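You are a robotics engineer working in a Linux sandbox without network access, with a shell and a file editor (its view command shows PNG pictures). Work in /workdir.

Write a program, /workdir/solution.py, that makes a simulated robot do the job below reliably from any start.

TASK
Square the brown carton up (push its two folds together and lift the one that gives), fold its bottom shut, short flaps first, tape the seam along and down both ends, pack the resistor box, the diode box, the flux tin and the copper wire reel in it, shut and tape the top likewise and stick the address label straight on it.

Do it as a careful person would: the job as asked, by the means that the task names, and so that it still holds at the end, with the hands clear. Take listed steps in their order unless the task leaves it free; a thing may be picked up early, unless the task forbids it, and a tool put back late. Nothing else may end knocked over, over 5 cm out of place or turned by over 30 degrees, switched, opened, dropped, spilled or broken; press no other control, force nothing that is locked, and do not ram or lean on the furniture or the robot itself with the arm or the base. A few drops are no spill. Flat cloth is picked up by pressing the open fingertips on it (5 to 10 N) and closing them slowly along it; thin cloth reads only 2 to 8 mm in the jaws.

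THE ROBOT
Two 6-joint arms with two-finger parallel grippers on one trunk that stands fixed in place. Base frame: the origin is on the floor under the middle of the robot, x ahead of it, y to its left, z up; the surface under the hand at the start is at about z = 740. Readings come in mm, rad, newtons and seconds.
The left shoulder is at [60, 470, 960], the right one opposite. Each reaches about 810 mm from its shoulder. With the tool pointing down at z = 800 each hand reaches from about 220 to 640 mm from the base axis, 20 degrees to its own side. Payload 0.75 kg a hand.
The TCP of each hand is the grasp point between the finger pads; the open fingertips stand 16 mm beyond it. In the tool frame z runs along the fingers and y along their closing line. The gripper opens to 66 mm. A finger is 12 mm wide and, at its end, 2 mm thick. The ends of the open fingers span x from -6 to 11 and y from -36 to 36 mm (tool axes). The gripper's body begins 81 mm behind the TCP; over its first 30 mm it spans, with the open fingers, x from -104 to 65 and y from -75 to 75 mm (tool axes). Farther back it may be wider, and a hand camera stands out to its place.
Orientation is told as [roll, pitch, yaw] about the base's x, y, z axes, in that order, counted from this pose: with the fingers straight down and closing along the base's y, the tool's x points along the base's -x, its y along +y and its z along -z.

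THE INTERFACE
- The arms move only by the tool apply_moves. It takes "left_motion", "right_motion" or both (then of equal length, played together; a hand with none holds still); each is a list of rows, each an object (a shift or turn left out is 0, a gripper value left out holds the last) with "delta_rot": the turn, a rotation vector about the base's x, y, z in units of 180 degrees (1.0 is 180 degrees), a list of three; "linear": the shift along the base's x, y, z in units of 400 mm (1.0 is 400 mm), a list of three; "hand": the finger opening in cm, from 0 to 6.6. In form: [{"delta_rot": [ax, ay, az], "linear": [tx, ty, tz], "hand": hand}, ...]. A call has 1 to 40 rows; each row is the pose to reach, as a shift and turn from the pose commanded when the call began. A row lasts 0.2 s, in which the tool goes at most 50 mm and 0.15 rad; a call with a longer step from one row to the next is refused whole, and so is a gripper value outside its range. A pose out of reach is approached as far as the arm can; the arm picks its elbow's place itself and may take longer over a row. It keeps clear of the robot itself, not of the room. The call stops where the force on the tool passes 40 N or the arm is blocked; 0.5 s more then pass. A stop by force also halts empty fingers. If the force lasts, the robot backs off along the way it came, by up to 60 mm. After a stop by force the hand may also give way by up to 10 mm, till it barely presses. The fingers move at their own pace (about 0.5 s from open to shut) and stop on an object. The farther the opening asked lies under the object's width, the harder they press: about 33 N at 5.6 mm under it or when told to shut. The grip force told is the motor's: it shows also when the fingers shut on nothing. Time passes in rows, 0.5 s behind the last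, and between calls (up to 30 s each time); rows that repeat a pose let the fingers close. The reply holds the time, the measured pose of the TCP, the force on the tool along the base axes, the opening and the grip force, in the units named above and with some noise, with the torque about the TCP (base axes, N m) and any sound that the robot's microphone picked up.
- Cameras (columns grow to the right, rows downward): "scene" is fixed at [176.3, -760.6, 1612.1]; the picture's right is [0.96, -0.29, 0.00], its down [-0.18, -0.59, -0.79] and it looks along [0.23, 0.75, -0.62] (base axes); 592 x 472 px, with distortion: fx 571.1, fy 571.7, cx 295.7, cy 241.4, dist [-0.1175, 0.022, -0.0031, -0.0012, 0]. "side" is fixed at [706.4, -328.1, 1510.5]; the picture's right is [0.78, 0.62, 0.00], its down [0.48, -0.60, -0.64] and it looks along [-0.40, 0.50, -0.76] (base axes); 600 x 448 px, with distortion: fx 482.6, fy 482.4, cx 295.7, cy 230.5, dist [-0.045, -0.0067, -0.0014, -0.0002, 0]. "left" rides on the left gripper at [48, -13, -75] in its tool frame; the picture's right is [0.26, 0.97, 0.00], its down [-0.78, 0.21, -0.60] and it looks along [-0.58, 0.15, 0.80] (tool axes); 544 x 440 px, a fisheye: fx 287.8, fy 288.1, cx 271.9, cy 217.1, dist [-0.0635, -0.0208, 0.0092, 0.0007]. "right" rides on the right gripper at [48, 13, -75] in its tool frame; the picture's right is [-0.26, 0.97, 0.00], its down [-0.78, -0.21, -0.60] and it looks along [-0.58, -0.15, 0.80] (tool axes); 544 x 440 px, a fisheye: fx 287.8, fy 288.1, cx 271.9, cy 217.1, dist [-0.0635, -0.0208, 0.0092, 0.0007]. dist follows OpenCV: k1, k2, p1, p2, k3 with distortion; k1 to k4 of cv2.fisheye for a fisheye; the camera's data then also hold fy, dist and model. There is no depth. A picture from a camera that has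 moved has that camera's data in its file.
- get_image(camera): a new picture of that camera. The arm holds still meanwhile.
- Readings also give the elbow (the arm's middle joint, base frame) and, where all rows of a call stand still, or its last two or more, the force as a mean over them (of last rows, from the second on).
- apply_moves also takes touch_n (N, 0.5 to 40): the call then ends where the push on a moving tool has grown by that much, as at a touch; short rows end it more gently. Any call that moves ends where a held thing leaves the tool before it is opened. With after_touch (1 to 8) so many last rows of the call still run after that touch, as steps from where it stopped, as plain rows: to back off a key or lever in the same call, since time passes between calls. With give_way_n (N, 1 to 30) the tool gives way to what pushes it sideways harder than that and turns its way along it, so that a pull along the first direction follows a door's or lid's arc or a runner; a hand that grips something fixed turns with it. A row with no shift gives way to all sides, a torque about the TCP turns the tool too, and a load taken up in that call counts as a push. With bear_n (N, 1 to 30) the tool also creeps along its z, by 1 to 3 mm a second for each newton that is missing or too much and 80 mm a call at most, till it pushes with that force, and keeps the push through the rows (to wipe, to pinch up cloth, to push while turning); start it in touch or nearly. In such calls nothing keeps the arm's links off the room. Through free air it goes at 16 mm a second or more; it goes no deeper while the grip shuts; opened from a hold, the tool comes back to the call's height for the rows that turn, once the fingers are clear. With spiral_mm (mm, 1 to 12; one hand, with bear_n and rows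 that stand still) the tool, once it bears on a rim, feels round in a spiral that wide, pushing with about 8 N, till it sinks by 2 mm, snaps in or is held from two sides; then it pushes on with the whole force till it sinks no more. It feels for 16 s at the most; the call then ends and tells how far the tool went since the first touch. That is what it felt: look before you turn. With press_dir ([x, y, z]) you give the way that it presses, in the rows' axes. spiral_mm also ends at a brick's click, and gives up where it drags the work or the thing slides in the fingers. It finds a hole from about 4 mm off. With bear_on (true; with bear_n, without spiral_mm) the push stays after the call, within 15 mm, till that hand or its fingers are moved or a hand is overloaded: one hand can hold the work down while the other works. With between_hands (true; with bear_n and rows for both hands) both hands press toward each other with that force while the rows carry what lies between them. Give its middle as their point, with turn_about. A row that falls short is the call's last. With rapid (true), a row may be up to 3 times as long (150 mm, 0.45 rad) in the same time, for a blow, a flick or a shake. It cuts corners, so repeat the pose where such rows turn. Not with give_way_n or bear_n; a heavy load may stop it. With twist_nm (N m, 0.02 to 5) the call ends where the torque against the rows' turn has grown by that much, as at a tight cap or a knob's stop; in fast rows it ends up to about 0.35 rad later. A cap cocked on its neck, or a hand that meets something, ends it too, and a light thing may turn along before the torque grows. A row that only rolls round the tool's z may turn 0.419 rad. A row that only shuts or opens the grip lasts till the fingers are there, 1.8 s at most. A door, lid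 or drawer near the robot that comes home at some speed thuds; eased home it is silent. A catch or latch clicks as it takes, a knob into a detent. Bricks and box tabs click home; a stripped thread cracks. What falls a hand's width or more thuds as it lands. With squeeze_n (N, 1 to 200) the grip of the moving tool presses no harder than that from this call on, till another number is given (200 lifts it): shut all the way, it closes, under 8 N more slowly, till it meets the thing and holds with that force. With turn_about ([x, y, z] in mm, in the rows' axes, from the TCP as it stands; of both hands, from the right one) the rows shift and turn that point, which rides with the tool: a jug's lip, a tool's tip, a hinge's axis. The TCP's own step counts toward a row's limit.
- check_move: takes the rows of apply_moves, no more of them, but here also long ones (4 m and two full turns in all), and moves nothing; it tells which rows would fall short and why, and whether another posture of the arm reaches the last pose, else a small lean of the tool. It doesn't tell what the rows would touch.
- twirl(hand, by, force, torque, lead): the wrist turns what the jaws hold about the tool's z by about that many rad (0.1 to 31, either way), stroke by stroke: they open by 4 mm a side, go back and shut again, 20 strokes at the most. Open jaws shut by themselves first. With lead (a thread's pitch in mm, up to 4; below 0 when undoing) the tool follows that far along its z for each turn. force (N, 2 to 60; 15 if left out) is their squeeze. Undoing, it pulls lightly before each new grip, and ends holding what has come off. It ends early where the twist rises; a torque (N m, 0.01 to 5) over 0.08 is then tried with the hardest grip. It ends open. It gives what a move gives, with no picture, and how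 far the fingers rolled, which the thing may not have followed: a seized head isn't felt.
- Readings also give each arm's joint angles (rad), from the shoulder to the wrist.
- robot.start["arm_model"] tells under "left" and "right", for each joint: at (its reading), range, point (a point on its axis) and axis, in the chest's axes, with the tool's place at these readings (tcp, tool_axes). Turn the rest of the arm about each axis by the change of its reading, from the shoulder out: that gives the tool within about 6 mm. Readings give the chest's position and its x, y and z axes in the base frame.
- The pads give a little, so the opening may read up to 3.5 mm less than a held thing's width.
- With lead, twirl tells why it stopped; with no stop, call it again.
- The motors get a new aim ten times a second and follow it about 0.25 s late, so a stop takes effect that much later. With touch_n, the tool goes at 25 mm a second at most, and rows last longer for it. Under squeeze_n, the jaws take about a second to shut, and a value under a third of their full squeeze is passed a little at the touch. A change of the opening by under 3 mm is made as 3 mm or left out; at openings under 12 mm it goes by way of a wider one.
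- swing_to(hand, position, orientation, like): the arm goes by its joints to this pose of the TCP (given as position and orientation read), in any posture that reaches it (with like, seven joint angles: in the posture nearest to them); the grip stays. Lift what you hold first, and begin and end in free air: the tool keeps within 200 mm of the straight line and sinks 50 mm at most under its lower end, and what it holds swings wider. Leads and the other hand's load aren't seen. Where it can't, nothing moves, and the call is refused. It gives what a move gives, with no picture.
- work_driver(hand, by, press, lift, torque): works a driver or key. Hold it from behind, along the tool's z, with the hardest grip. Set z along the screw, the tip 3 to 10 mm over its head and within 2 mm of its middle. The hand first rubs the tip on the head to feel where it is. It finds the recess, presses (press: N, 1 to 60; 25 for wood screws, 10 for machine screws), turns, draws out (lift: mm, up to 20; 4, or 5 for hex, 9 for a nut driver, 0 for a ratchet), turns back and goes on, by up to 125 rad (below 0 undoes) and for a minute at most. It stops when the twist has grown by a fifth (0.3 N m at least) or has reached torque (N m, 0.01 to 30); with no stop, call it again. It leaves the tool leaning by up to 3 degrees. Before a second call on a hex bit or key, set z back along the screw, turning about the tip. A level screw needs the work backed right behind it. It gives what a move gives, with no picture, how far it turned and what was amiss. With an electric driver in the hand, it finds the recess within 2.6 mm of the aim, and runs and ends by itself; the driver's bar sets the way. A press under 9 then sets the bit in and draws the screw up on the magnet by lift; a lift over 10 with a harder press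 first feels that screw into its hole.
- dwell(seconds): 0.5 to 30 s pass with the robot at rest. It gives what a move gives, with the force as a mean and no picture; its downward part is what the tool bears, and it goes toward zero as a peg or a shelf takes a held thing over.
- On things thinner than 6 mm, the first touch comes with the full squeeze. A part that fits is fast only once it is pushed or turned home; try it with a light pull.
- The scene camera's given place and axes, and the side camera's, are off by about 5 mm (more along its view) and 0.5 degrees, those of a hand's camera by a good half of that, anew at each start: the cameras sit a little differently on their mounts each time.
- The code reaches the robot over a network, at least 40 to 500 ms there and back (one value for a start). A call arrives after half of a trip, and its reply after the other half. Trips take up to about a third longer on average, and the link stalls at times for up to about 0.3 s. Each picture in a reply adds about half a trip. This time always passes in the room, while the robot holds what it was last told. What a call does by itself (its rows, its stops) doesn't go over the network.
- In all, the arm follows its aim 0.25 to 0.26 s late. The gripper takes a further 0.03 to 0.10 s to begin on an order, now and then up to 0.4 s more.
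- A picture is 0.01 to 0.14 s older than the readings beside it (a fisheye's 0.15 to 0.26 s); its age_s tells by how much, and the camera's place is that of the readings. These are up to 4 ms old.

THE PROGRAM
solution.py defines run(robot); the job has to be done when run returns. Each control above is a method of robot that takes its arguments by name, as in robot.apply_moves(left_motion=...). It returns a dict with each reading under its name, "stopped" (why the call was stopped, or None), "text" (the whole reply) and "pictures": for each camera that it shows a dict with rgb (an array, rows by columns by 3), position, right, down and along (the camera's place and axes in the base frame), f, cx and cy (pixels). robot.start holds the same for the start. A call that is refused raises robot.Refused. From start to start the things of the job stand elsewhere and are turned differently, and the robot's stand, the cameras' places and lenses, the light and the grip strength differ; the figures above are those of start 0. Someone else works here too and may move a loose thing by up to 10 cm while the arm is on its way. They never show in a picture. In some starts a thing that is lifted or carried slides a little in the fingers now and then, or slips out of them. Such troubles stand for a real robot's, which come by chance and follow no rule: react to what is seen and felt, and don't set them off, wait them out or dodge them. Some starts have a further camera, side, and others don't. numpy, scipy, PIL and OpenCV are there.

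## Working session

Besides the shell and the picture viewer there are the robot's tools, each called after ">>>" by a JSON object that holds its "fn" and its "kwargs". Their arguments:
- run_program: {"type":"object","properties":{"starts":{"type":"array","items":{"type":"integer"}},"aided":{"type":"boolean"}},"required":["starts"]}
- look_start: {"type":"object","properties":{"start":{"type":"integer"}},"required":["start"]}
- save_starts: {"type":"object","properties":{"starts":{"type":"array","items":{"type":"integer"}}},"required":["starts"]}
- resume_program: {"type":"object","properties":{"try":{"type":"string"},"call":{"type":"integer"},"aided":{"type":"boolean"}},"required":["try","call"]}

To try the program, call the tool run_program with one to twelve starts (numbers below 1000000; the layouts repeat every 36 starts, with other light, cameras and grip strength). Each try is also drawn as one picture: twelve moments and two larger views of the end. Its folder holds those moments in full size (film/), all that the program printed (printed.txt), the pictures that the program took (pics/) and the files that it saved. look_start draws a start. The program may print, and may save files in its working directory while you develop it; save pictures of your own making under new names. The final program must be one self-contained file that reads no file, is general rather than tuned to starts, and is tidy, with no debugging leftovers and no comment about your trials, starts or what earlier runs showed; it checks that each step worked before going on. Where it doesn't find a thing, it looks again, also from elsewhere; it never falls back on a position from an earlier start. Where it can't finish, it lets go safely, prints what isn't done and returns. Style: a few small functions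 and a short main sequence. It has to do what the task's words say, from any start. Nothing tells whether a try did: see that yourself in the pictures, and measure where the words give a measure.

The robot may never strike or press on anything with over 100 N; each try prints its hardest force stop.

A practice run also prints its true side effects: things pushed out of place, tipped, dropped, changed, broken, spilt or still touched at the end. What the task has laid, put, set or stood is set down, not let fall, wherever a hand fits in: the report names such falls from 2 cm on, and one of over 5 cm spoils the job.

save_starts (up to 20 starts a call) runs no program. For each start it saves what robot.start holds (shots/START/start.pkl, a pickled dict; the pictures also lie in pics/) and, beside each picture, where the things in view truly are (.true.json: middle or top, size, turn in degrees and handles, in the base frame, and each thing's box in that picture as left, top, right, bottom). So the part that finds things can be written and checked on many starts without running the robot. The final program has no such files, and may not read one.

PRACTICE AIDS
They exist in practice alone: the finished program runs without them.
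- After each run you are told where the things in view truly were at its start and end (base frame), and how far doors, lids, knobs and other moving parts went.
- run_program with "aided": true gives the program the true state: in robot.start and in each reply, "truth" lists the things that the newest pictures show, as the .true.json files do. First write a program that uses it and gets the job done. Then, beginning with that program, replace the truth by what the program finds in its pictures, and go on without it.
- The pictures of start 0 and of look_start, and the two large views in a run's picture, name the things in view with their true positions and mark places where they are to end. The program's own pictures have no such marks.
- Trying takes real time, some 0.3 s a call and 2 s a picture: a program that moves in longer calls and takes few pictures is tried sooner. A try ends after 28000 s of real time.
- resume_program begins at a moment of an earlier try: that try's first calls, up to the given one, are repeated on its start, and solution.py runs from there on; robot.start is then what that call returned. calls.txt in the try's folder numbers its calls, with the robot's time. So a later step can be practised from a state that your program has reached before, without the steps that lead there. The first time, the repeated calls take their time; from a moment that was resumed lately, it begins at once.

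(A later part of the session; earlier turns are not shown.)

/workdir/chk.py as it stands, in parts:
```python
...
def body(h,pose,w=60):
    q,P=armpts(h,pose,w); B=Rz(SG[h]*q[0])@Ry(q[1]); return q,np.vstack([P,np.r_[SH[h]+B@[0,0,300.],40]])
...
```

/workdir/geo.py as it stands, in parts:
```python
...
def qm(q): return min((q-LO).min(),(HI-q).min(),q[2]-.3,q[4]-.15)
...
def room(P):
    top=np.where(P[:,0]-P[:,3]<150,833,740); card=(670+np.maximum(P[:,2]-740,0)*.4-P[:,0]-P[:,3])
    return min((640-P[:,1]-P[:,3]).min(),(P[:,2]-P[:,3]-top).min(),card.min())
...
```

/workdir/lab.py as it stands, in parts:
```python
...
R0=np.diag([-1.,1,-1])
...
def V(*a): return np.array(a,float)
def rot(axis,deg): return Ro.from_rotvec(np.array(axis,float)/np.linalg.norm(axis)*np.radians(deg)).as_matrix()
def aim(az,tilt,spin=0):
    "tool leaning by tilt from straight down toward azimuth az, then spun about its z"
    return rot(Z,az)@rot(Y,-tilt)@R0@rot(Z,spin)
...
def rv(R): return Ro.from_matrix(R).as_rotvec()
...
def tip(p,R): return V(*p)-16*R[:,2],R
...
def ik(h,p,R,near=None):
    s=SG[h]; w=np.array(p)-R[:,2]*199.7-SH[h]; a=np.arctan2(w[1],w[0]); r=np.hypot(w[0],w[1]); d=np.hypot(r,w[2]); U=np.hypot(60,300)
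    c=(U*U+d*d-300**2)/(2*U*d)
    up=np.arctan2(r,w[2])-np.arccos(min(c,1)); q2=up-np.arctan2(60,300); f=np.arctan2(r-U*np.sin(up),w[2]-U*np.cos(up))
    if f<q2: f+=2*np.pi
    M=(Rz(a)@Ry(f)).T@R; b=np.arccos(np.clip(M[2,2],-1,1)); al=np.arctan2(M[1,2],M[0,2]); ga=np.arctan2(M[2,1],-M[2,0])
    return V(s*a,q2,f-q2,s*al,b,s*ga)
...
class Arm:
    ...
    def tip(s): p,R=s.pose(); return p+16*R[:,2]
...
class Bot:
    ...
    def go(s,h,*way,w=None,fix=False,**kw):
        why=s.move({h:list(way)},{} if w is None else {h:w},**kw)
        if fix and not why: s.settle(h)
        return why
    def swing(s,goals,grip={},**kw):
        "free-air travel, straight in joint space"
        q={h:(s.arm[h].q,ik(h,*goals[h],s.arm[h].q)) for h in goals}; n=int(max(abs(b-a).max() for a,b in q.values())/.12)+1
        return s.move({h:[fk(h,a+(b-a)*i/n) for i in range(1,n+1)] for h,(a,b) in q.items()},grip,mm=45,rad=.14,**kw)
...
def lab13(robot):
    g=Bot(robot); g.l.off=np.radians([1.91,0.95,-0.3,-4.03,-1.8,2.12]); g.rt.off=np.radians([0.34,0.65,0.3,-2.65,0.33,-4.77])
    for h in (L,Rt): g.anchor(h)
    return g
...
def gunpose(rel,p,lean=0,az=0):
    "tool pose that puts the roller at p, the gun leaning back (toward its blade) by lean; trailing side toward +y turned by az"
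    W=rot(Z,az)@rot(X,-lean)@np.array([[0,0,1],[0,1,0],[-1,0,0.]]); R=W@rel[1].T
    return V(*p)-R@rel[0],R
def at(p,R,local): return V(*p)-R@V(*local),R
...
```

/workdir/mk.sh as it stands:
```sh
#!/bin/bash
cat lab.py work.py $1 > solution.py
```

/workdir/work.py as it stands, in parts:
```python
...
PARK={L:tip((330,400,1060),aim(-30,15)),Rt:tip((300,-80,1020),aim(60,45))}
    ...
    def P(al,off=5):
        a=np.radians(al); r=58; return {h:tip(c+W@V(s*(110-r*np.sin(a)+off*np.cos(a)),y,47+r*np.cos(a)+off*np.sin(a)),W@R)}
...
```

View /workdir/v/a.png

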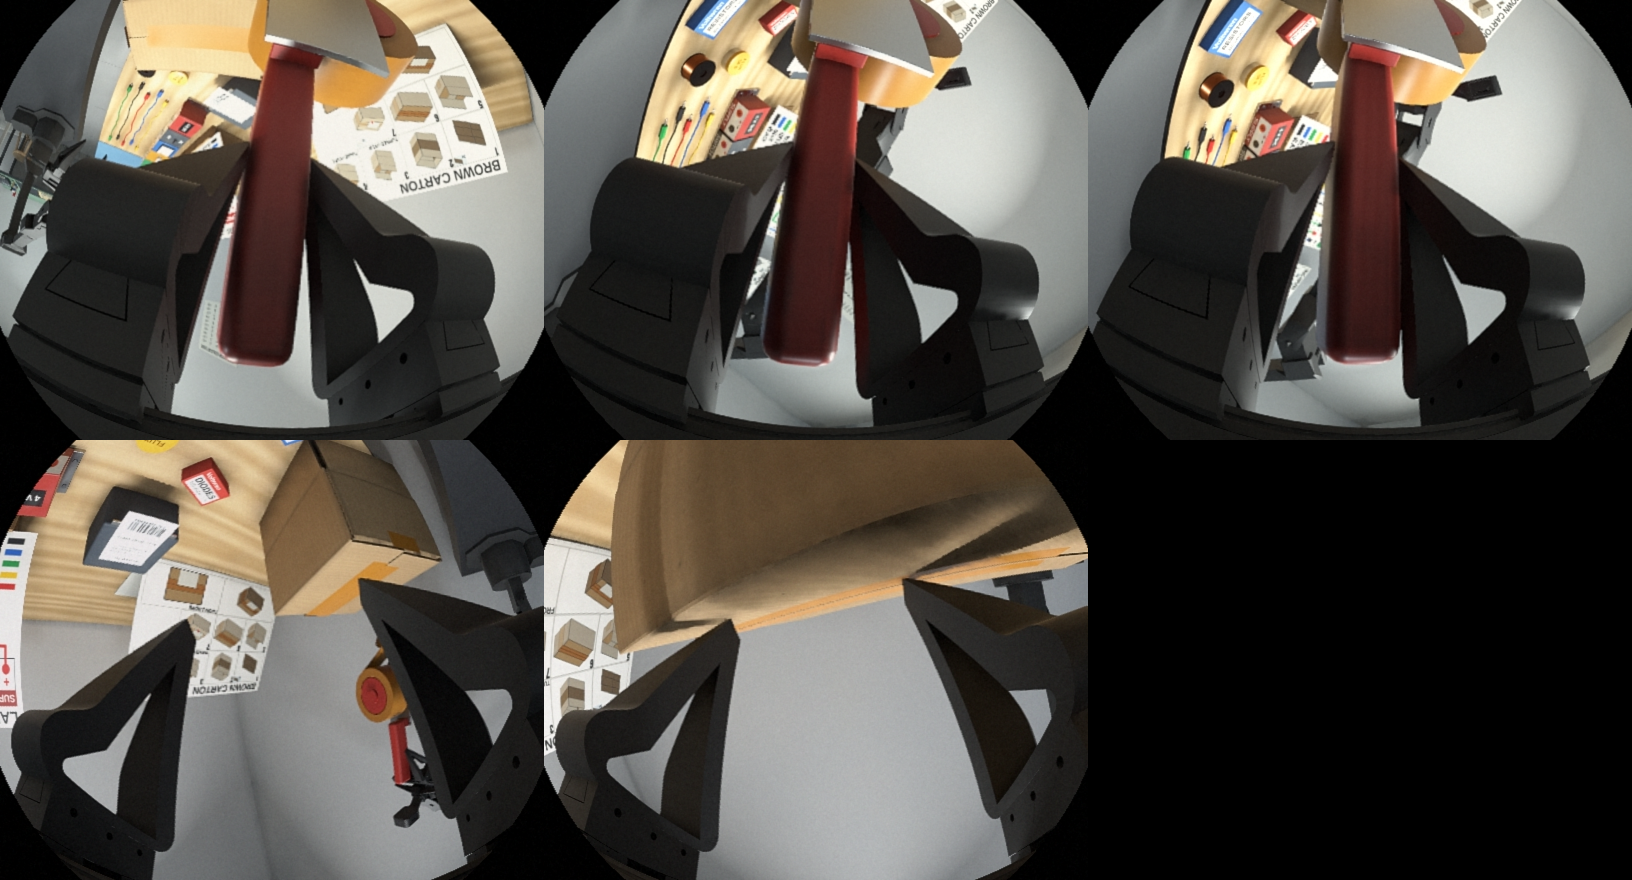

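```bash
cd /workdir
cat chk.py; cat geo.py; cat cam.py
```

```text
from geo import *
exec(open('work.py').read())
def body(h,pose,w=60):
    q,P=armpts(h,pose,w); B=Rz(SG[h]*q[0])@Ry(q[1]); return q,np.vstack([P,np.r_[SH[h]+B@[0,0,300.],40]])
def chk(name,h,poses,w=60):
    o=[body(h,p,w) for p in poses]; m=[qm(q) for q,_ in o]; k=int(np.argmin(m)); r=[room(P[np.r_[0:15,17:19,21:31,34:36]]) for _,P in o]
    print('%-10s %s margin %.2f at %d q'%(name,h[0],m[k],k),o[k][0],'room %.0f at %d'%(min(r),np.argmin(r)),'jump %.2f'%max([0]+[abs(a[0]-b[0]).max() for a,b in zip(o,o[1:])]))
def swingp(h,a,b): qa,qb=ik(h,*a),ik(h,*b); return [fk(h,qa+(qb-qa)*t) for t in np.linspace(0,1,12)]
if __name__=='__main__':
    to,az=(375,190),27
    for beta in (15,30,45):
        pre,way,end=stand_path(V(360,345,817),0,to,az,beta); chk('stand%d'%beta,L,pre+way+[end]); chk('sw',L,swingp(L,tip((300,250,1060),aim(-10,30,-90)),(pre[0][0]+50*Z,pre[0][1])))
    for zc in (866,795):
        c,W=V(*to,zc),rot(Z,az)
        for h in (L,Rt):
            chk('short',h,[up(short_pose(c,W,0,35),50)[h]]+[short_pose(c,W,a)[h] for a in (0,30,60,95)]); chk('long',h,[up(long_pose(c,W,0,35),50)[h]]+[long_pose(c,W,a)[h] for a in (0,30,60,90)])
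        chk('crease',L,[crease_pose(c,W,s,3,z) for s in (1,-1) for z in (100,-27)]); chk('hold',Rt,[hold_pose(c,W,z) for z in (80,0)])
        print('gap',[round(gap(body(L,f(c,W,90)[L])[1],body(Rt,f(c,W,90)[Rt])[1])) for f in (short_pose,long_pose)])
from lab import *
def handpts(h,w):
    s=-1 if h==L else 1
    P=[(-8,y,-91,22) for y in(-60,-30,0,30,60)]+[(-25,y,-91,16) for y in(-62,62)]+[(12,y,-91,16) for y in(-62,62)]+[(55,13*s,-85,18),(30,13*s,-95,15),(-95,0,-118,32),(-55,0,-118,18),(0,0,-130,35),(0,0,-165,35)]
    for k in(-1,1): P+=[(3,k*(w/2+2),12,5),(3,k*(w/2+5),-5,9),(0,k*(w/2+9),-28,15),(0,k*(w/2+11),-55,24)]
    return np.array(P,float)
def armpts(h,pose,w):
    q=ik(h,*pose); a,o,p,R=chain(h,q); H=handpts(h,w); P=np.c_[p+H[:,:3]@R.T,H[:,3]]
    seg=lambda a,b,r,n:np.c_[a+np.linspace(0,1,n)[:,None]*(b-a),np.full(n,r)]
    return q,np.vstack([P,seg(o[2],o[3],40,8),seg(o[0],o[2],50,5)[1:]])
def gap(A,B): return (np.linalg.norm(A[:,None,:3]-B[None,:,:3],axis=2)-A[:,None,3]-B[None,:,3]).min()
def qm(q): return min((q-LO).min(),(HI-q).min(),q[2]-.3,q[4]-.15)
GUN=np.array([(0,0,w,11) for w in(-18,0,18)]+[(-103+30*np.cos(a),61+30*np.sin(a),0,32) for a in np.arange(0,6.2,1.05)]+[(-45,12,0,28)]+[(u,33,0,18) for u in range(-170,-300,-25)],float)
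def gun(p,psi,lean,rel,Lg):
    "roller at p, travelling toward azimuth psi"
    v=-V(np.cos(np.radians(psi)),np.sin(np.radians(psi)),0); G=np.array([-Z,v,np.cross(-Z,v)]).T@rot(Z,-lean)
    R=G@R0.T@rot(Y,-rel); return (p+G@V(-Lg,33,0),R),np.c_[p+GUN[:,:3]@G.T,GUN[:,3]]
def room(P):
    top=np.where(P[:,0]-P[:,3]<150,833,740); card=(670+np.maximum(P[:,2]-740,0)*.4-P[:,0]-P[:,3])
    return min((640-P[:,1]-P[:,3]).min(),(P[:,2]-P[:,3]-top).min(),card.min())
if __name__=='__main__':
  res=[]
  for cx,cy in ((340,180),(340,220),(380,180),(380,220)):
   for ax in (15,30,45,60,75):
    for back in (0,1):
     for rel in (0,25,45,65,90,115,135,160):
      psi=ax+180*back; d=V(np.cos(np.radians(psi)),np.sin(np.radians(psi)),0); m=9; rm=1e9; ends=[]
      for top in (921,850):
        c=V(cx,cy,top); E=[]
        for s,z,l in ((-135,-50,25),(-114,11,20),(-60,11,15),(0,11,0),(114,11,-35),(125,-50,-48)):
            pose,Gp=gun(c+s*d+z*Z,psi,l,rel,205); q,A=armpts(L,pose,22); m=min(m,qm(q)); P=np.vstack([A[:-3],Gp]); rm=min(rm,room(P)); E.append(np.vstack([A,Gp]))
        ends.append((c,np.vstack(E[:3]),np.vstack(E[-2:])))
      if m<.1 or rm<15: continue
      best=[]
      for k in (1,2):
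        b=(-99,)
        for az in (60,75,90,105):
          for tilt in (35,45,55,62):
            for s in (-20,10):
              t=1e9
              for e in ends:
                q,B=armpts(Rt,tip(e[0]+s*d*(1-2*back)+3*Z,aim(az,tilt)),55)
                t=min(t,gap(B,e[k]) if qm(q)>.05 else -99)
              b=max(b,(round(t),az,tilt,s))
        best.append(b)
      res.append((min(best[0][0],best[1][0],rm,m*200),cx,cy,psi,rel,round(m,2),round(rm),best))
  for r in sorted(res,reverse=True)[:30]: print(r)
import json,cv2,numpy as np
class Cam:
    def __init__(s,d,rgb=None):
        s.p=np.array(d['position'],float); R=np.array([d['right'],d['down'],d['along']],float).T
        u,_,v=np.linalg.svd(R); s.R=u@v
        s.fx,s.fy,s.cx,s.cy=d['f'],d.get('fy',d['f']),d['cx'],d['cy']; s.k=np.array(d.get('dist',[0]*5),float); s.fish=d.get('model')=='fisheye'
        s.rgb=d.get('rgb') if rgb is None else rgb
    def proj(s,P):
        q=(np.asarray(P,float)-s.p)@s.R
        if s.fish:
            r=np.hypot(q[...,0],q[...,1])+1e-9; t=np.arctan2(r,q[...,2]); t2=t*t; k=s.k
            d=t*(1+t2*(k[0]+t2*(k[1]+t2*(k[2]+t2*k[3]))))/r
            x,y=q[...,0]*d,q[...,1]*d
        else:
            a,b=q[...,0]/q[...,2],q[...,1]/q[...,2]; r2=a*a+b*b; k=s.k
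            d=1+r2*(k[0]+r2*(k[1]+r2*k[4])); x=a*d+2*k[2]*a*b+k[3]*(r2+2*a*a); y=b*d+k[2]*(r2+2*b*b)+2*k[3]*a*b
        return np.stack([x*s.fx+s.cx,y*s.fy+s.cy],-1)
    def ray(s,uv):
        uv=np.asarray(uv,float); x=(uv[...,0]-s.cx)/s.fx; y=(uv[...,1]-s.cy)/s.fy; k=s.k
        if s.fish:
            rd=np.hypot(x,y)+1e-9; t=rd.copy()
            for _ in range(12):
                t2=t*t; t=rd/(1+t2*(k[0]+t2*(k[1]+t2*(k[2]+t2*k[3]))))
            d=np.stack([x/rd*np.sin(t),y/rd*np.sin(t),np.cos(t)],-1)
        else:
            a,b=x.copy(),y.copy()
            for _ in range(12):
                r2=a*a+b*b; d=1+r2*(k[0]+r2*(k[1]+r2*k[4]))
                a,b=(x-2*k[2]*a*b-k[3]*(r2+2*a*a))/d,(y-k[2]*(r2+2*b*b)-2*k[3]*a*b)/d
            d=np.stack([a,b,np.ones_like(a)],-1); d/=np.linalg.norm(d,axis=-1,keepdims=True)
        return d@s.R.T
    def onz(s,uv,z):
        d=s.ray(uv); return s.p+d*((z-s.p[2])/d[...,2])[...,None]
    def ortho(s,x0,x1,y0,y1,z,res=1.):
        X,Y=np.meshgrid(np.arange(x1,x0,-res),np.arange(y1,y0,-res),indexing='ij')
        uv=s.proj(np.stack([X,Y,np.full_like(X,z)],-1)).astype(np.float32)
        return cv2.remap(s.rgb,uv[...,0],uv[...,1],cv2.INTER_CUBIC)
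def load(path):
    path=path[:-4] if path.endswith('.png') else path
    return Cam(json.load(open(path+'.json')),cv2.imread(path+'.png')[...,::-1].copy())
def grid(im,x0,x1,y0,y1,res,step=50):
    im=im.copy()
    for x in range(int(np.ceil(x0/step))*step,int(x1),step):
        r=min(len(im)-1,int((x1-x)/res)); im[r,::4]=(0,255,255); cv2.putText(im,str(x),(0,r),0,.4,(0,255,255))
    for y in range(int(np.ceil(y0/step))*step,int(y1),step):
        c=min(im.shape[1]-1,int((y1-y)/res)); im[::4,c]=(0,255,255); cv2.putText(im,str(y),(c,10),0,.4,(0,255,255))
    return im
def save(f,im): cv2.imwrite(f,np.ascontiguousarray(im[...,::-1]))
```

```bash
cd /workdir; cat > t2.py <<'E'
from chk import *
def relof(a,b=-2,Lg=225):
    G=rot(Y,a)@R0@rot(Z,b); return G@V(Lg,-33,0)+V(0,0,0),G
print(relof(120)[0])
def ev(c,az,a,segs,show=False):
    rel=relof(a); W=rot(Z,az); out=[]
    for x,z,l in segs:
        pose=gunpose(rel,c+W@V(x,0,z),l,az-90); q,P=body(L,pose,22); Q=P[np.r_[0:15,17:19,21:31,34:36]]
        k=np.argmin(np.where(Q[:,0]-Q[:,3]<150,Q[:,2]-Q[:,3]-833,999))
        out.append((qm(q),room(Q)))
        if show: print(x,z,l,'q',q,'m %.2f room %.0f'%out[-1],'tcp',pose[0].round(),'low',Q[k].round(),k)
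    return np.min(out,0)
if __name__=='__main__':
  S=[(145,20,8),(140,-45,17),(85,-45,17),(85,18,17),(0,11,0),(-60,11,-15),(-110,11,-20),(-110,11,-40),(-150,-20,-56),(-105,-45,-56)]
  for top in (921,850): ev(V(362,196,top),32,122,S,True)
E
python3 t2.py
```

```text
[111.86 -40.83 193.74]
145 20 8 q [ 0.15  0.37  0.83  0.48  1.62 -0.73] m 0.53 room 144 tcp [ 539.  307. 1159.] low [ 166.  454. 1240.   40.] 28
140 -45 17 q [ 0.07  0.47  0.95  0.59  1.56 -0.82] m 0.64 room 134 tcp [ 563.  322. 1082.] low [ 510.  337. 1176.   22.] 0
85 -45 17 q [ 0.15  0.29  1.23  0.58  1.43 -0.82] m 0.76 room 141 tcp [ 517.  293. 1082.] low [ 144.  458. 1248.   40.] 28
85 18 17 q [ 0.15  0.33  0.96  0.58  1.63 -0.69] m 0.57 room 142 tcp [ 517.  293. 1145.] low [ 157.  456. 1244.   40.] 28
0 11 0 q [ 0.56 -0.12  1.48  0.22  1.26 -0.47] m 0.94 room 111 tcp [ 390.  213. 1157.] low [  81.  457. 1265.   50.] 27
-60 11 -15 q [ 1.1  -0.22  1.61 -0.32  1.21  0.03] m 0.99 room 71 tcp [ 289.  150. 1158.] low [  30.  529. 1253.   40.] 28
-110 11 -20 q [ 1.37 -0.16  1.58 -0.53  1.31  0.28] m 0.89 room 82 tcp [ 230.  113. 1155.] low [ 157.  176. 1190.   18.] 9
-110 11 -40 q [ 1.69  0.03  1.56 -0.89  1.5   0.5 ] m 0.70 room 139 tcp [ 168.   74. 1126.] low [ 134.   71. 1130.   15.] 15
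-150 -20 -56 q [ 1.9   0.36  1.46 -1.06  1.67  0.66] m 0.53 room 190 tcp [  92.   27. 1054.] low [ -17.   28. 1039.   16.] 7
-105 -45 -56 q [ 1.83  0.28  1.67 -1.07  1.55  0.74] m 0.65 room 165 tcp [ 130.   51. 1029.] low [  21.   52. 1014.   16.] 7
145 20 8 q [ 0.15  0.29  1.19  0.49  1.37 -0.87] m 0.83 room 141 tcp [ 539.  307. 1088.] low [ 146.  457. 1247.   40.] 28
140 -45 17 q [ 0.07  0.46  1.2   0.61  1.36 -0.96] m 0.76 room 134 tcp [ 563.  322. 1011.] low [ 510.  337. 1105.   22.] 0
85 -45 17 q [ 0.15  0.31  1.45  0.61  1.24 -0.95] m 0.92 room 141 tcp [ 517.  293. 1011.] low [ 149.  457. 1246.   40.] 28
85 18 17 q [ 0.15  0.29  1.26  0.59  1.41 -0.83] m 0.79 room 141 tcp [ 517.  293. 1074.] low [ 144.  458. 1248.   40.] 28
0 11 0 q [ 0.56 -0.14  1.74  0.24  1.03 -0.53] m 0.88 room 108 tcp [ 390.  213. 1086.] low [  75.  460. 1265.   50.] 27
-60 11 -15 q [ 1.1  -0.24  1.86 -0.36  0.99  0.12] m 0.84 room 67 tcp [ 289.  150. 1087.] low [ 171.  252. 1251.   40.] 25
-110 11 -20 q [ 1.37 -0.17  1.83 -0.57  1.11  0.41] m 0.96 room 79 tcp [ 230.  113. 1084.] low [ 157.  176. 1119.   18.] 9
-110 11 -40 q [ 1.69  0.06  1.76 -0.91  1.36  0.69] m 0.84 room 148 tcp [ 168.   74. 1055.] low [ 134.   71. 1059.   15.] 15
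-150 -20 -56 q [ 1.9   0.45  1.58 -1.05  1.57  0.84] m 0.63 room 119 tcp [ 92.  27. 983.] low [-17.  28. 968.  16.] 7
-105 -45 -56 q [ 1.83  0.39  1.77 -1.08  1.46  0.92] m 0.74 room 94 tcp [130.  51. 958.] low [ 21.  52. 943.  16.] 7
```

```bash
cd /workdir; cat > e26.py <<'E'
def relof(a,b=-2,Lg=230):
    G=rot(Y,a)@R0@rot(Z,b); return G@V(Lg,-33,0),G
def probe(g,h,way):
    p0,Ra=g.arm[h].cmd; rows=[dict(linear=list((p-p0)/400),delta_rot=list(rv(R@Ra.T)/np.pi)) for p,R in way]
    return g.r.check_move(**{h+'_motion':rows})['text']
def run(robot):
    g=lab13(robot); g.go(Rt,PARK[Rt]); g.swing({L:(V(200,150,1150),aim(0,0))}); import re
    print(probe(g,L,[(V(100,100,z),aim(0,0)) for z in range(1150,800,-25)]))
    for x in (150,100,50,0,-50,-100):
        o=[]
        for y in (250,200,150,100,50,0,-50):
            zs=list(range(1150,790,-10)); t=probe(g,L,[(V(x,y,z),aim(0,0)) for z in zs]); m=re.search(r"row (\d+): the arm would meet",t); o.append(zs[int(m[1])-1] if m else 0)
        print(x,o)
    rel=relof(122); g.swing({L:gunpose(rel,V(270,140,1000),-35,-58)})
    for top in (921,850):
      for cx,cy,az in ((362,196,32),(380,196,32),(400,196,32),(380,230,32),(380,196,20),(380,230,20),(380,196,45),(380,230,45),(380,230,60),(400,260,45)):
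        c=V(cx,cy,top); W=rot(Z,az); S=[(-110,11,-35),(-140,15,-50),(-150,-5,-56),(-145,-25,-56),(-125,-25,-56),(-125,-50,-56),(-145,-50,-56),(-145,-50,-45),(-170,-50,-45)]
        t=probe(g,L,[gunpose(rel,c+W@V(x,0,z),l,az-90) for x,z,l in S]); print(top,cx,cy,az,re.findall(r"row (\d+): (.{0,22}).*?short by (\d+)",t))
E
./mk.sh e26.py
```

```text
(no output)
```

>>> {"fn": "run_program", "kwargs": {"starts": [13], "aided": true}}

```text
start 13: the program ran to its end; ended at 22 s after 68 calls; force stops 0; side effects: none; picture: runs/063_start13/film.png
truly, at the start (base frame, mm): resistor box middle [296.0, 14.0, 755.0], turned 74.0 degrees; brown carton inside top [395.0, 345.0, 818.0], turned -90.0 degrees; diode box middle [450.0, 29.0, 754.0], turned 63.0 degrees; flux tin middle [406.0, -80.0, 753.0], turned -90.0 degrees; copper wire reel middle [320.0, -96.0, 756.0], turned -90.0 degrees; address label middle [545.0, -25.0, 815.0], turned -90.0 degrees; brown carton left bottom flap middle [355.0, 380.0, 748.0], turned to 0.0 degrees (shut 90.0, open 0.0); brown carton front bottom flap middle [351.0, 345.0, 742.0], turned to 0.0 degrees (shut 90.0, open 0.0); brown carton left wall middle [440.0, 380.0, 748.0], turned to 2.0 degrees (shut 90.0, open 0.0); brown carton back bottom flap middle [351.0, 195.0, 751.0], turned to 0.0 degrees (shut 90.0, open 0.0); brown carton right bottom flap middle [355.0, 160.0, 744.0], turned to -0.0 degrees (shut 90.0, open 0.0); red tape gun middle [443.0, 550.0, 769.0], turned 0.0 degrees; brown carton left top flap middle [525.0, 380.0, 748.0], turned to 0.0 degrees (shut 90.0, open 0.0); black banana plug middle [329.0, -191.0, 746.0], turned 90.0 degrees; brown carton front top flap middle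 [529.0, 345.0, 742.0], turned to 0.0 degrees (shut 90.0, open 0.0); brown carton back wall middle [440.0, 195.0, 751.0], turned to 178.0 degrees (shut 90.0, open 0.0)
truly, at the end (base frame, mm): resistor box middle [296.0, 14.0, 755.0], turned 74.0 degrees; brown carton inside top [395.0, 345.0, 818.0], turned -90.0 degrees; diode box middle [450.0, 29.0, 754.0], turned 63.0 degrees; flux tin middle [406.0, -80.0, 753.0], turned -90.0 degrees; copper wire reel middle [320.0, -96.0, 756.0], turned -90.0 degrees; address label middle [545.0, -25.0, 815.0], turned -90.0 degrees; black banana plug middle [329.0, -191.0, 746.0], turned 90.0 degrees; green banana plug middle [298.0, -224.0, 746.0], turned 90.0 degrees; blue banana plug middle [391.0, -188.0, 746.0], turned 90.0 degrees; red banana plug middle [360.0, -226.0, 746.0], turned 90.0 degrees; yellow banana plug middle [422.0, -222.0, 746.0], turned 90.0 degrees; brown carton right bottom flap middle [355.0, 160.0, 744.0], turned to -0.0 degrees (shut 90.0, open 0.0); label feeder middle [571.0, -25.0, 777.0], turned -90.0 degrees; brown carton back bottom flap middle [351.0, 195.0, 751.0], turned to 0.0 degrees (shut 90.0, open 0.0); brown carton right wall middle [440.0, 160.0, 744.0], turned to 2.0 degrees (shut 90.0, open 0.0); brown carton back wall middle [440.0, 195.0, 751.0], turned to 178.0 degrees (shut 90.0, open 0.0)
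truly, parts that move: brown carton left bottom flap turns from 90 (shut) to 0 (open) degrees: 0 at the start, 0 to 0 on the way, 0 at the end; brown carton front bottom flap turns from 90 (shut) to 0 (open) degrees: 0 at the start, 0 to 0 on the way, 0 at the end; brown carton left wall turns from 90 (shut) to 0 (open) degrees: 2 at the start, 2 to 2 on the way, 2 at the end; brown carton back bottom flap turns from 90 (shut) to 0 (open) degrees: 0 at the start, 0 to 0 on the way, 0 at the end; brown carton right bottom flap turns from 90 (shut) to 0 (open) degrees: -0 at the start, -0 to -0 on the way, -0 at the end; brown carton left top flap turns from 90 (shut) to 0 (open) degrees: 0 at the start, 0 to 0 on the way, 0 at the end; brown carton front top flap turns from 90 (shut) to 0 (open) degrees: 0 at the start, 0 to 0 on the way, 0 at the end; brown carton back wall turns from 90 (shut) to 0 (open) degrees: 178 at the start, 178 to 178 on the way, 178 at the end
UNREACH right [ 293.75    1.76 1045.83] [ 1.13  0.84  0.29 -0.04  2.05  1.04]
left hand would fall short: row 13, 14 (row 13: the arm would meet the robot's body; short by 3.0 mm and 0.0 rad; no clear posture reaches the last pose from here)
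150 [850, 840, 850, 840, 850, 0, 0]
100 [850, 850, 840, 850, 850, 0, 0]
50 [850, 850, 850, 850, 850, 0, 0]
0 [850, 850, 850, 850, 850, 0, 0]
-50 [1150, 1150, 850, 850, 850, 0, 0]
-100 [1150, 1150, 1150, 1150, 1150, 0, 0]
921 362 196 32 []
921 380 196 32 []
921 400 196 32 []
921 380 230 32 []
921 380 196 20 [('2', 'the arm would meet the', '5')]
921 380 230 20 [('2', 'the arm would meet the', '17')]
921 380 196 45 []
921 380 230 45 []
921 380 230 60 [('2', 'the arm is stretched; ', '13')]
921 400 260 45 []
850 362 196 32 []
850 380 196 32 []
850 400 196 32 []
850 380 230 32 []
850 380 196 20 [('2', 'the arm would meet the', '4')]
850 380 230 20 [('2', 'the arm would meet the', '16')]
850 380 196 45 []
850 380 230 45 []
850 380 230 60 []
850 400 260 45 []
```

```bash
cd /workdir
cat lay.py; cat tr.py
```

```text
from tr import *
import cv2
K=.36; W,H=int(860*K),int(480*K)
def px(p): return (int((660-p[1])*K),int((700-p[0])*K))
def rect(im,c,a,b,yaw,col,th=1):
    t=np.radians(yaw); u=np.array([np.cos(t),np.sin(t)]); v=np.array([-u[1],u[0]])
    P=np.array([px(np.array(c[:2])+i*a/2*u+j*b/2*v) for i,j in((1,1),(1,-1),(-1,-1),(-1,1))])
    (cv2.fillPoly(im,[P],col) if th<0 else cv2.polylines(im,[P],True,col,th))
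ims=[]
for s in range(36):
    t=truth(s); im=np.full((H,W,3),255,np.uint8)
    for y in range(-200,700,100): cv2.line(im,px((220,y)),px((700,y)),(225,)*3 if y else (150,)*3)
    for x in range(300,700,100): cv2.line(im,px((x,-200)),px((x,660)),(225,)*3)
    cv2.line(im,px((250,-200)),px((250,640)),(0,0,0))
    i=t['brown carton inside']; a=np.radians(i['yaw']); u=np.array([np.cos(a),np.sin(a)]); v=np.array([-u[1],u[0]])
    c=np.array(i['top'][:2])+45*v+75*u; rect(im,c,370,250,i['yaw'],(120,170,210),-1); rect(im,c,370,98,i['yaw'],(60,100,140))
    for n,col in (('resistor box',(255,80,0)),('diode box',(0,0,255)),('flux tin',(0,200,230)),('copper wire reel',(0,0,0))):
        g=t[n]; rect(im,g['centre'],*g['size'][:2],g['yaw'],col,-1)
    l=t['address label']; a=np.radians(l['yaw']); v=np.array([-np.sin(a),np.cos(a)]); rect(im,np.array(l['centre'][:2])+26*v,120,118,l['yaw'],(120,120,120),-1); rect(im,l['centre'],76,114,l['yaw'],(0,160,0))
    if 'red tape gun' in t: g=t['red tape gun']; rect(im,g['centre'],307,125,g['yaw'],(0,0,160))
    if 'label feeder' in t: g=t['label feeder']; print(s,np.array(g['centre'])-l['centre'],g['size'],g['yaw'],l['yaw'])
    cv2.putText(im,str(s),(2,12),0,.5,(0,0,0)); im[:,-1]=0; im[-1]=0; ims.append(im)
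cv2.imwrite('v/lay.png',np.vstack([np.hstack(ims[i:i+6]) for i in range(0,36,6)]))
import json,glob,pickle,numpy as np
def truth(s):
    d={}
    for f in glob.glob(f'/workdir/shots/{s}/pics/*.true.json'):
        for t in json.load(open(f))['things']:
            d[t['name']]=t
    return d
def start(s): return pickle.load(open(f'/workdir/shots/{s}/start.pkl','rb'))
```

View /workdir/v/lay.png

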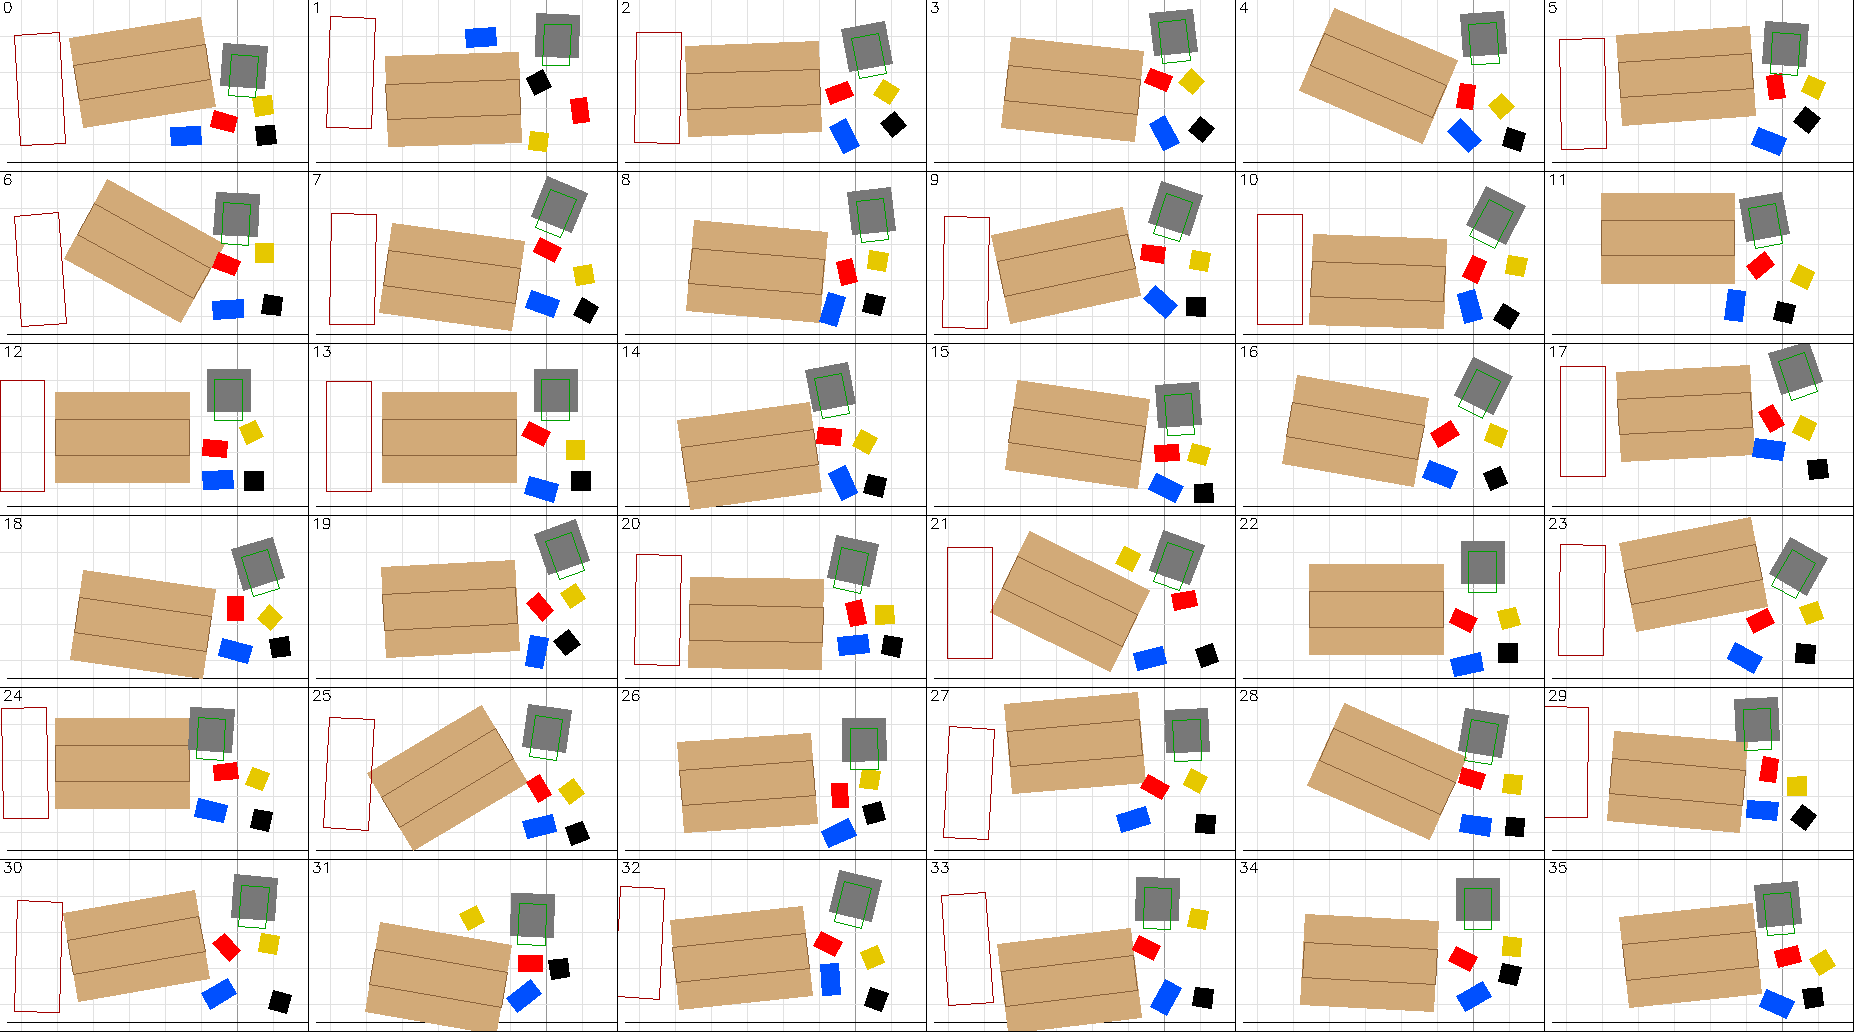

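```bash
cd /workdir; cat >> work.py <<'E'
def pinch_pose(c,az,phi,h,k=0,inn=0,lean=40,way=1):
    "fingertips on an end wall; the carton is rolled by phi about its seam"
    s=1 if h==L else -1; f=np.radians(phi); W=rot(Z,az)@rot(X,way*phi)
    return tip(c+W@V(s*(116-inn),0,0),W@aim(90+90*s,90-lean*np.cos(f)-k*np.sin(f),180))
E
cat > t3.py <<'E'
from chk import *
def path(h,c0,az0,cm,azm,c1,az1,k,way,spin):
    P=[]
    def pp(c,az,phi):
        p,R=pinch_pose(c,az,phi,h,k,way=way); return p,R@rot(Z,spin)
    for t in np.linspace(0,1,4): P.append(pp(c0+(cm-c0)*t,az0+(azm-az0)*t,0))
    for phi in range(15,180,15): P.append(pp(cm,azm,phi))
    for t in np.linspace(0,1,4): P.append(pp(cm+(c1-cm)*t,azm+(az1-azm)*t,180))
    return P
res=[]
for cx,cy in ((350,160),(350,200),(380,160),(380,200)):
 for cz in (920,960):
  for azm in (30,40,50,60,75):
   for way in (1,-1):
    o=[]
    for h in (L,Rt):
        b=(-9,)
        for k in (-35,-20,0,20,35):
          for spin in (0,180):
            Q=np.array([ik(h,*p) for p in path(h,V(370,198,866),36,V(cx,cy,cz),azm,V(375,200,795),40,k,way,spin)])
            m=min(qm(q) for q in Q); j=abs(np.diff(Q,axis=0)).max()
            if j<1: b=max(b,(round(m,2),k,spin,round(j,2)))
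        o.append(b)
    res.append((min(o[0][0],o[1][0]),cx,cy,cz,azm,way,o))
for r in sorted(res,reverse=True)[:14]: print(r)
E
python3 t3.py | sed 's/np.float64//g'
```

```text
((0.01), 350, 160, 920, 40, 1, [((0.01), -35, 180, (0.37)), ((0.27), -20, 0, (0.9))])
((0.01), 350, 160, 920, 40, -1, [((0.01), 35, 0, (0.37)), ((0.27), 20, 180, (0.9))])
((-0.04), 350, 200, 920, 40, 1, [((-0.04), -35, 180, (0.35)), ((0.22), -20, 0, (0.93))])
((-0.04), 350, 200, 920, 40, -1, [((-0.04), 35, 0, (0.35)), ((0.22), 20, 180, (0.93))])
((-0.04), 350, 160, 960, 40, 1, [((-0.04), -35, 180, (0.36)), ((0.29), -20, 0, (0.97))])
((-0.04), 350, 160, 960, 40, -1, [((-0.04), 35, 0, (0.36)), ((0.29), 20, 180, (0.97))])
((-0.07), 350, 200, 960, 40, 1, [((-0.07), -35, 180, (0.34)), ((0.28), -20, 0, (0.96))])
((-0.07), 350, 200, 960, 40, -1, [((-0.07), 35, 0, (0.34)), ((0.28), 20, 180, (0.96))])
((-0.11), 380, 160, 920, 40, 1, [((-0.11), -35, 180, (0.42)), ((0.22), -20, 0, (0.98))])
((-0.11), 380, 160, 920, 40, -1, [((-0.11), 35, 0, (0.42)), ((0.22), 20, 180, (0.98))])
((-0.15), 380, 200, 920, 40, 1, [((-0.13), -35, 180, (0.39)), ((-0.15), -35, 0, (0.88))])
((-0.15), 380, 200, 920, 40, -1, [((-0.13), 35, 0, (0.39)), ((-0.15), 35, 180, (0.88))])
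((-0.15), 380, 160, 960, 40, 1, [((-0.15), -35, 180, (0.44)), ((0.26), -35, 0, (0.93))])
((-0.15), 380, 160, 960, 40, -1, [((-0.15), 35, 0, (0.44)), ((0.26), 35, 180, (0.93))])
```

```bash
cd /workdir; python3 - <<'E'
s=open('work.py').read(); s=s[:s.index('def pinch_pose')]
s+='''def pinch_pose(h,c,az,phi,tau,inn=0):
    "both fingertips on a long wall, their line turned by phi in it, the tool leaning by tau about that line"
    s=1 if h==L else -1; W=rot(Z,az); R=W@rot(Y,phi)@aim(-90*s,90-tau)
    return at(c+W@V(0,s*(79-inn+5.5*abs(np.sin(np.radians(tau)))),0),R,(3.5,0,16))
'''
open('work.py','w').write(s)
E
cat > t3.py <<'E'
from chk import *
import itertools
T=np.arange(-60,61,15)
def plan(h,S,ph0,way):
    cost=None; back=[]
    for c,az,phi in S:
        o=[body(h,pinch_pose(h,c,az,ph0+way*phi,t),60) for t in T]; Q=np.array([q for q,_ in o]); m=[]
        for q,P in o:
            P=P[np.r_[0:15,17:19,21:31,34:36]]; fl=np.where((P[:,0]>440)&(P[:,1]-P[:,3]<130),815,772)
            m.append(min(qm(q),room(P)/100,(P[:,2]-P[:,3]-fl).min()/100+.1))
        m=np.array(m)
        if cost is None: cost=m
        else:
            ok=(abs(T[:,None]-T[None])<=15)&(abs(Q[:,None]-Qp[None]).max(2)<.8); M=np.where(ok,cost[None]-1e-4*abs(T[:,None]-T[None]),-9); back.append(M.argmax(1)); cost=np.minimum(m,M.max(1))
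        Qp=Q
    k=cost.argmax(); ks=[k]
    for b in back[::-1]: ks.append(b[ks[-1]])
    return round(cost.max(),2),ph0,list(map(int,T[ks[::-1]]))
def seq(c0,az0,cm,azm,c1,az1):
    return [(c0+(cm-c0)*t,az0+(azm-az0)*t,0) for t in (0,.33,.67,1)]+[(cm,azm,p) for p in range(20,180,20)]+[(cm+(c1-cm)*t,azm+(az1-azm)*t,180) for t in (0,.33,.67,1)]
def one(a):
    cx,cy,cz,azm,way=a; S=seq(V(370,198,866),36,V(cx,cy,cz),azm,V(375,200,795),36)
    o=[max(plan(h,S,p,way) for p in range(0,360,30)) for h in (L,Rt)]; return min(o[0][0],o[1][0]),a,o
if __name__=='__main__':
    import multiprocessing as mp
    res=mp.Pool().map(one,list(itertools.product((370,420),(120,170),(945,),(-10,10),(1,-1))))
    for r in sorted(res,reverse=True)[:8]: print(r)
E
nproc; time python3 t3.py | sed 's/np.float64//g'
```

```text
2
((0.14), (420, 170, 945, 10, -1), [((0.33), 210, [-60, -60, -60, -45, -45, -30, -15, 0, 0, 0, 0, 0, 15, 30, 45, 60]), ((0.14), 150, [-60, -60, -45, -30, -30, -30, -30, -30, -15, 0, 0, 0, 15, 30, 45, 60])])
((0.14), (420, 170, 945, -10, -1), [((0.33), 210, [-60, -45, -30, -15, -15, -15, -15, -15, -15, -15, -15, 0, 15, 30, 45, 60]), ((0.14), 150, [-60, -45, -30, -15, -15, 0, 0, 0, 15, 30, 45, 45, 60, 60, 60, 60])])
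((0.14), (420, 120, 945, 10, -1), [((0.33), 210, [-60, -60, -60, -45, -30, -15, -15, 0, 0, 0, 0, 0, 15, 30, 45, 60]), ((0.14), 150, [-60, -60, -45, -30, -30, -30, -30, -30, -30, -30, -15, 0, 15, 30, 45, 60])])
((0.14), (420, 120, 945, -10, -1), [((0.33), 210, [-60, -45, -30, -15, -15, -15, -15, -15, -15, -15, -15, 0, 15, 30, 45, 60]), ((0.14), 150, [-60, -45, -30, -15, -15, -15, 0, 0, 15, 30, 45, 60, 60, 60, 60, 60])])
((0.14), (370, 170, 945, 10, -1), [((0.33), 210, [-60, -60, -60, -45, -30, -15, 0, 0, 0, 0, 0, 0, 15, 30, 45, 60]), ((0.14), 150, [-60, -45, -30, -15, -15, -15, -15, -15, -15, -15, -15, 0, 15, 30, 45, 60])])
((0.14), (370, 170, 945, -10, -1), [((0.33), 210, [-60, -60, -45, -30, -30, -30, -30, -30, -30, -15, -15, 0, 15, 30, 45, 60]), ((0.14), 150, [-45, -30, -15, -15, -15, 0, 0, 0, 15, 30, 45, 45, 60, 60, 60, 60])])
((0.14), (370, 120, 945, 10, -1), [((0.33), 210, [-60, -60, -60, -45, -30, -15, 0, 0, 0, 0, 0, 0, 15, 30, 45, 60]), ((0.14), 150, [-60, -60, -45, -30, -30, -30, -30, -30, -30, -30, -15, 0, 15, 30, 45, 60])])
((0.14), (370, 120, 945, -10, -1), [((0.33), 210, [-60, -60, -45, -30, -30, -30, -30, -30, -15, -15, -15, 0, 15, 30, 45, 60]), ((0.14), 150, [-45, -30, -30, -15, -15, 0, 0, 0, 15, 30, 45, 60, 60, 60, 60, 60])])
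real	0m6.674s
user	0m12.903s
sys	0m0.061s
```

```bash
cd /workdir; cat >> work.py <<'E'
def flip_path(h,c0,az0,c1,az1,ph0,inn,taus=(-50,-25,15,50),cm=V(400,160,945),azm=0):
    K=[(c0,az0,0,taus[0]),(c0+25*Z,az0,0,taus[0]),(cm,azm,0,taus[1]),(cm,azm,180,taus[2]),(c1+25*Z,az1,180,taus[3]),(c1,az1,180,taus[3])]; o=[]
    for (a,b),n in zip(zip(K,K[1:]),(1,4,12,4,1)):
        for t in np.arange(1,n+1)/n: c,az,ph,tau=[x+(y-x)*t for x,y in zip(a,b)]; o.append(pinch_pose(h,c,az,ph0-ph,tau,inn))
    return o
E
cat > t3.py <<'E'
from chk import *
def score(h,ph0,taus):
    c0,c1=V(380,185,866),V(380,185,795); way=[pinch_pose(h,c0,31,ph0,taus[0],-30)]+flip_path(h,c0,31,c1,31,ph0,0,taus)+[pinch_pose(h,c1,31,ph0-180,taus[3],-30)]
    o=[body(h,p,60) for p in way]; Q=np.array([q for q,_ in o]); m=[]
    for q,P in o:
        P=P[np.r_[0:15,17:19,21:31,34:36]]; fl=np.where((P[:,0]>440)&(P[:,1]-P[:,3]<130),815,772); m.append((qm(q),room(P),(P[:,2]-P[:,3]-fl).min()))
    m=np.array(m); k=m.min(0); return round(min(k[0],k[1]/100,k[2]/100+.1,1-abs(np.diff(Q,axis=0)).max()),2),ph0,taus,k,m.argmin(0),round(abs(np.diff(Q,axis=0)).max(),2)
import itertools
for h in (L,Rt):
    r=[score(h,p,(a,b,c,d)) for p in range(120,260,15) for a in (-55,-40) for b in (-45,-25) for c in (0,25) for d in (55,)]
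    for x in sorted(r,key=lambda x:-x[0])[:6]: print(h,x)
E
python3 t3.py | sed 's/np.float64//g'
```

```text
left ((0.42), 195, (-55, -45, 0, 55), array([ 0.42, 66.66, 34.66]), array([22, 22, 22]), (0.48))
left ((0.42), 195, (-55, -45, 25, 55), array([ 0.42, 66.66, 34.66]), array([22, 22, 22]), (0.48))
left ((0.42), 195, (-55, -25, 0, 55), array([ 0.42, 66.66, 34.66]), array([22, 22, 22]), (0.36))
left ((0.42), 195, (-55, -25, 25, 55), array([ 0.42, 66.66, 34.66]), array([22, 22, 22]), (0.37))
left ((0.42), 195, (-40, -45, 0, 55), array([ 0.42, 66.66, 34.66]), array([22, 22, 22]), (0.48))
left ((0.42), 195, (-40, -45, 25, 55), array([ 0.42, 66.66, 34.66]), array([22, 22, 22]), (0.48))
right ((0.12), 150, (-55, -25, 25, 55), array([ 0.23, 53.45,  1.57]), array([22, 22, 22]), (0.59))
right ((0.12), 150, (-40, -25, 25, 55), array([ 0.23, 53.45,  1.57]), array([22, 22, 22]), (0.59))
right ((0.09), 150, (-55, -25, 0, 55), array([ 0.09, 53.45,  1.57]), array([17, 22, 22]), (0.6))
right ((0.09), 150, (-40, -25, 0, 55), array([ 0.09, 53.45,  1.57]), array([17, 22, 22]), (0.6))
right ((0.03), 165, (-55, -25, 0, 55), array([ 0.03, 66.66, 10.02]), array([ 1, 22, 22]), (0.56))
right ((0.03), 165, (-55, -25, 25, 55), array([ 0.03, 66.66, 10.02]), array([ 1, 22, 22]), (0.61))
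```

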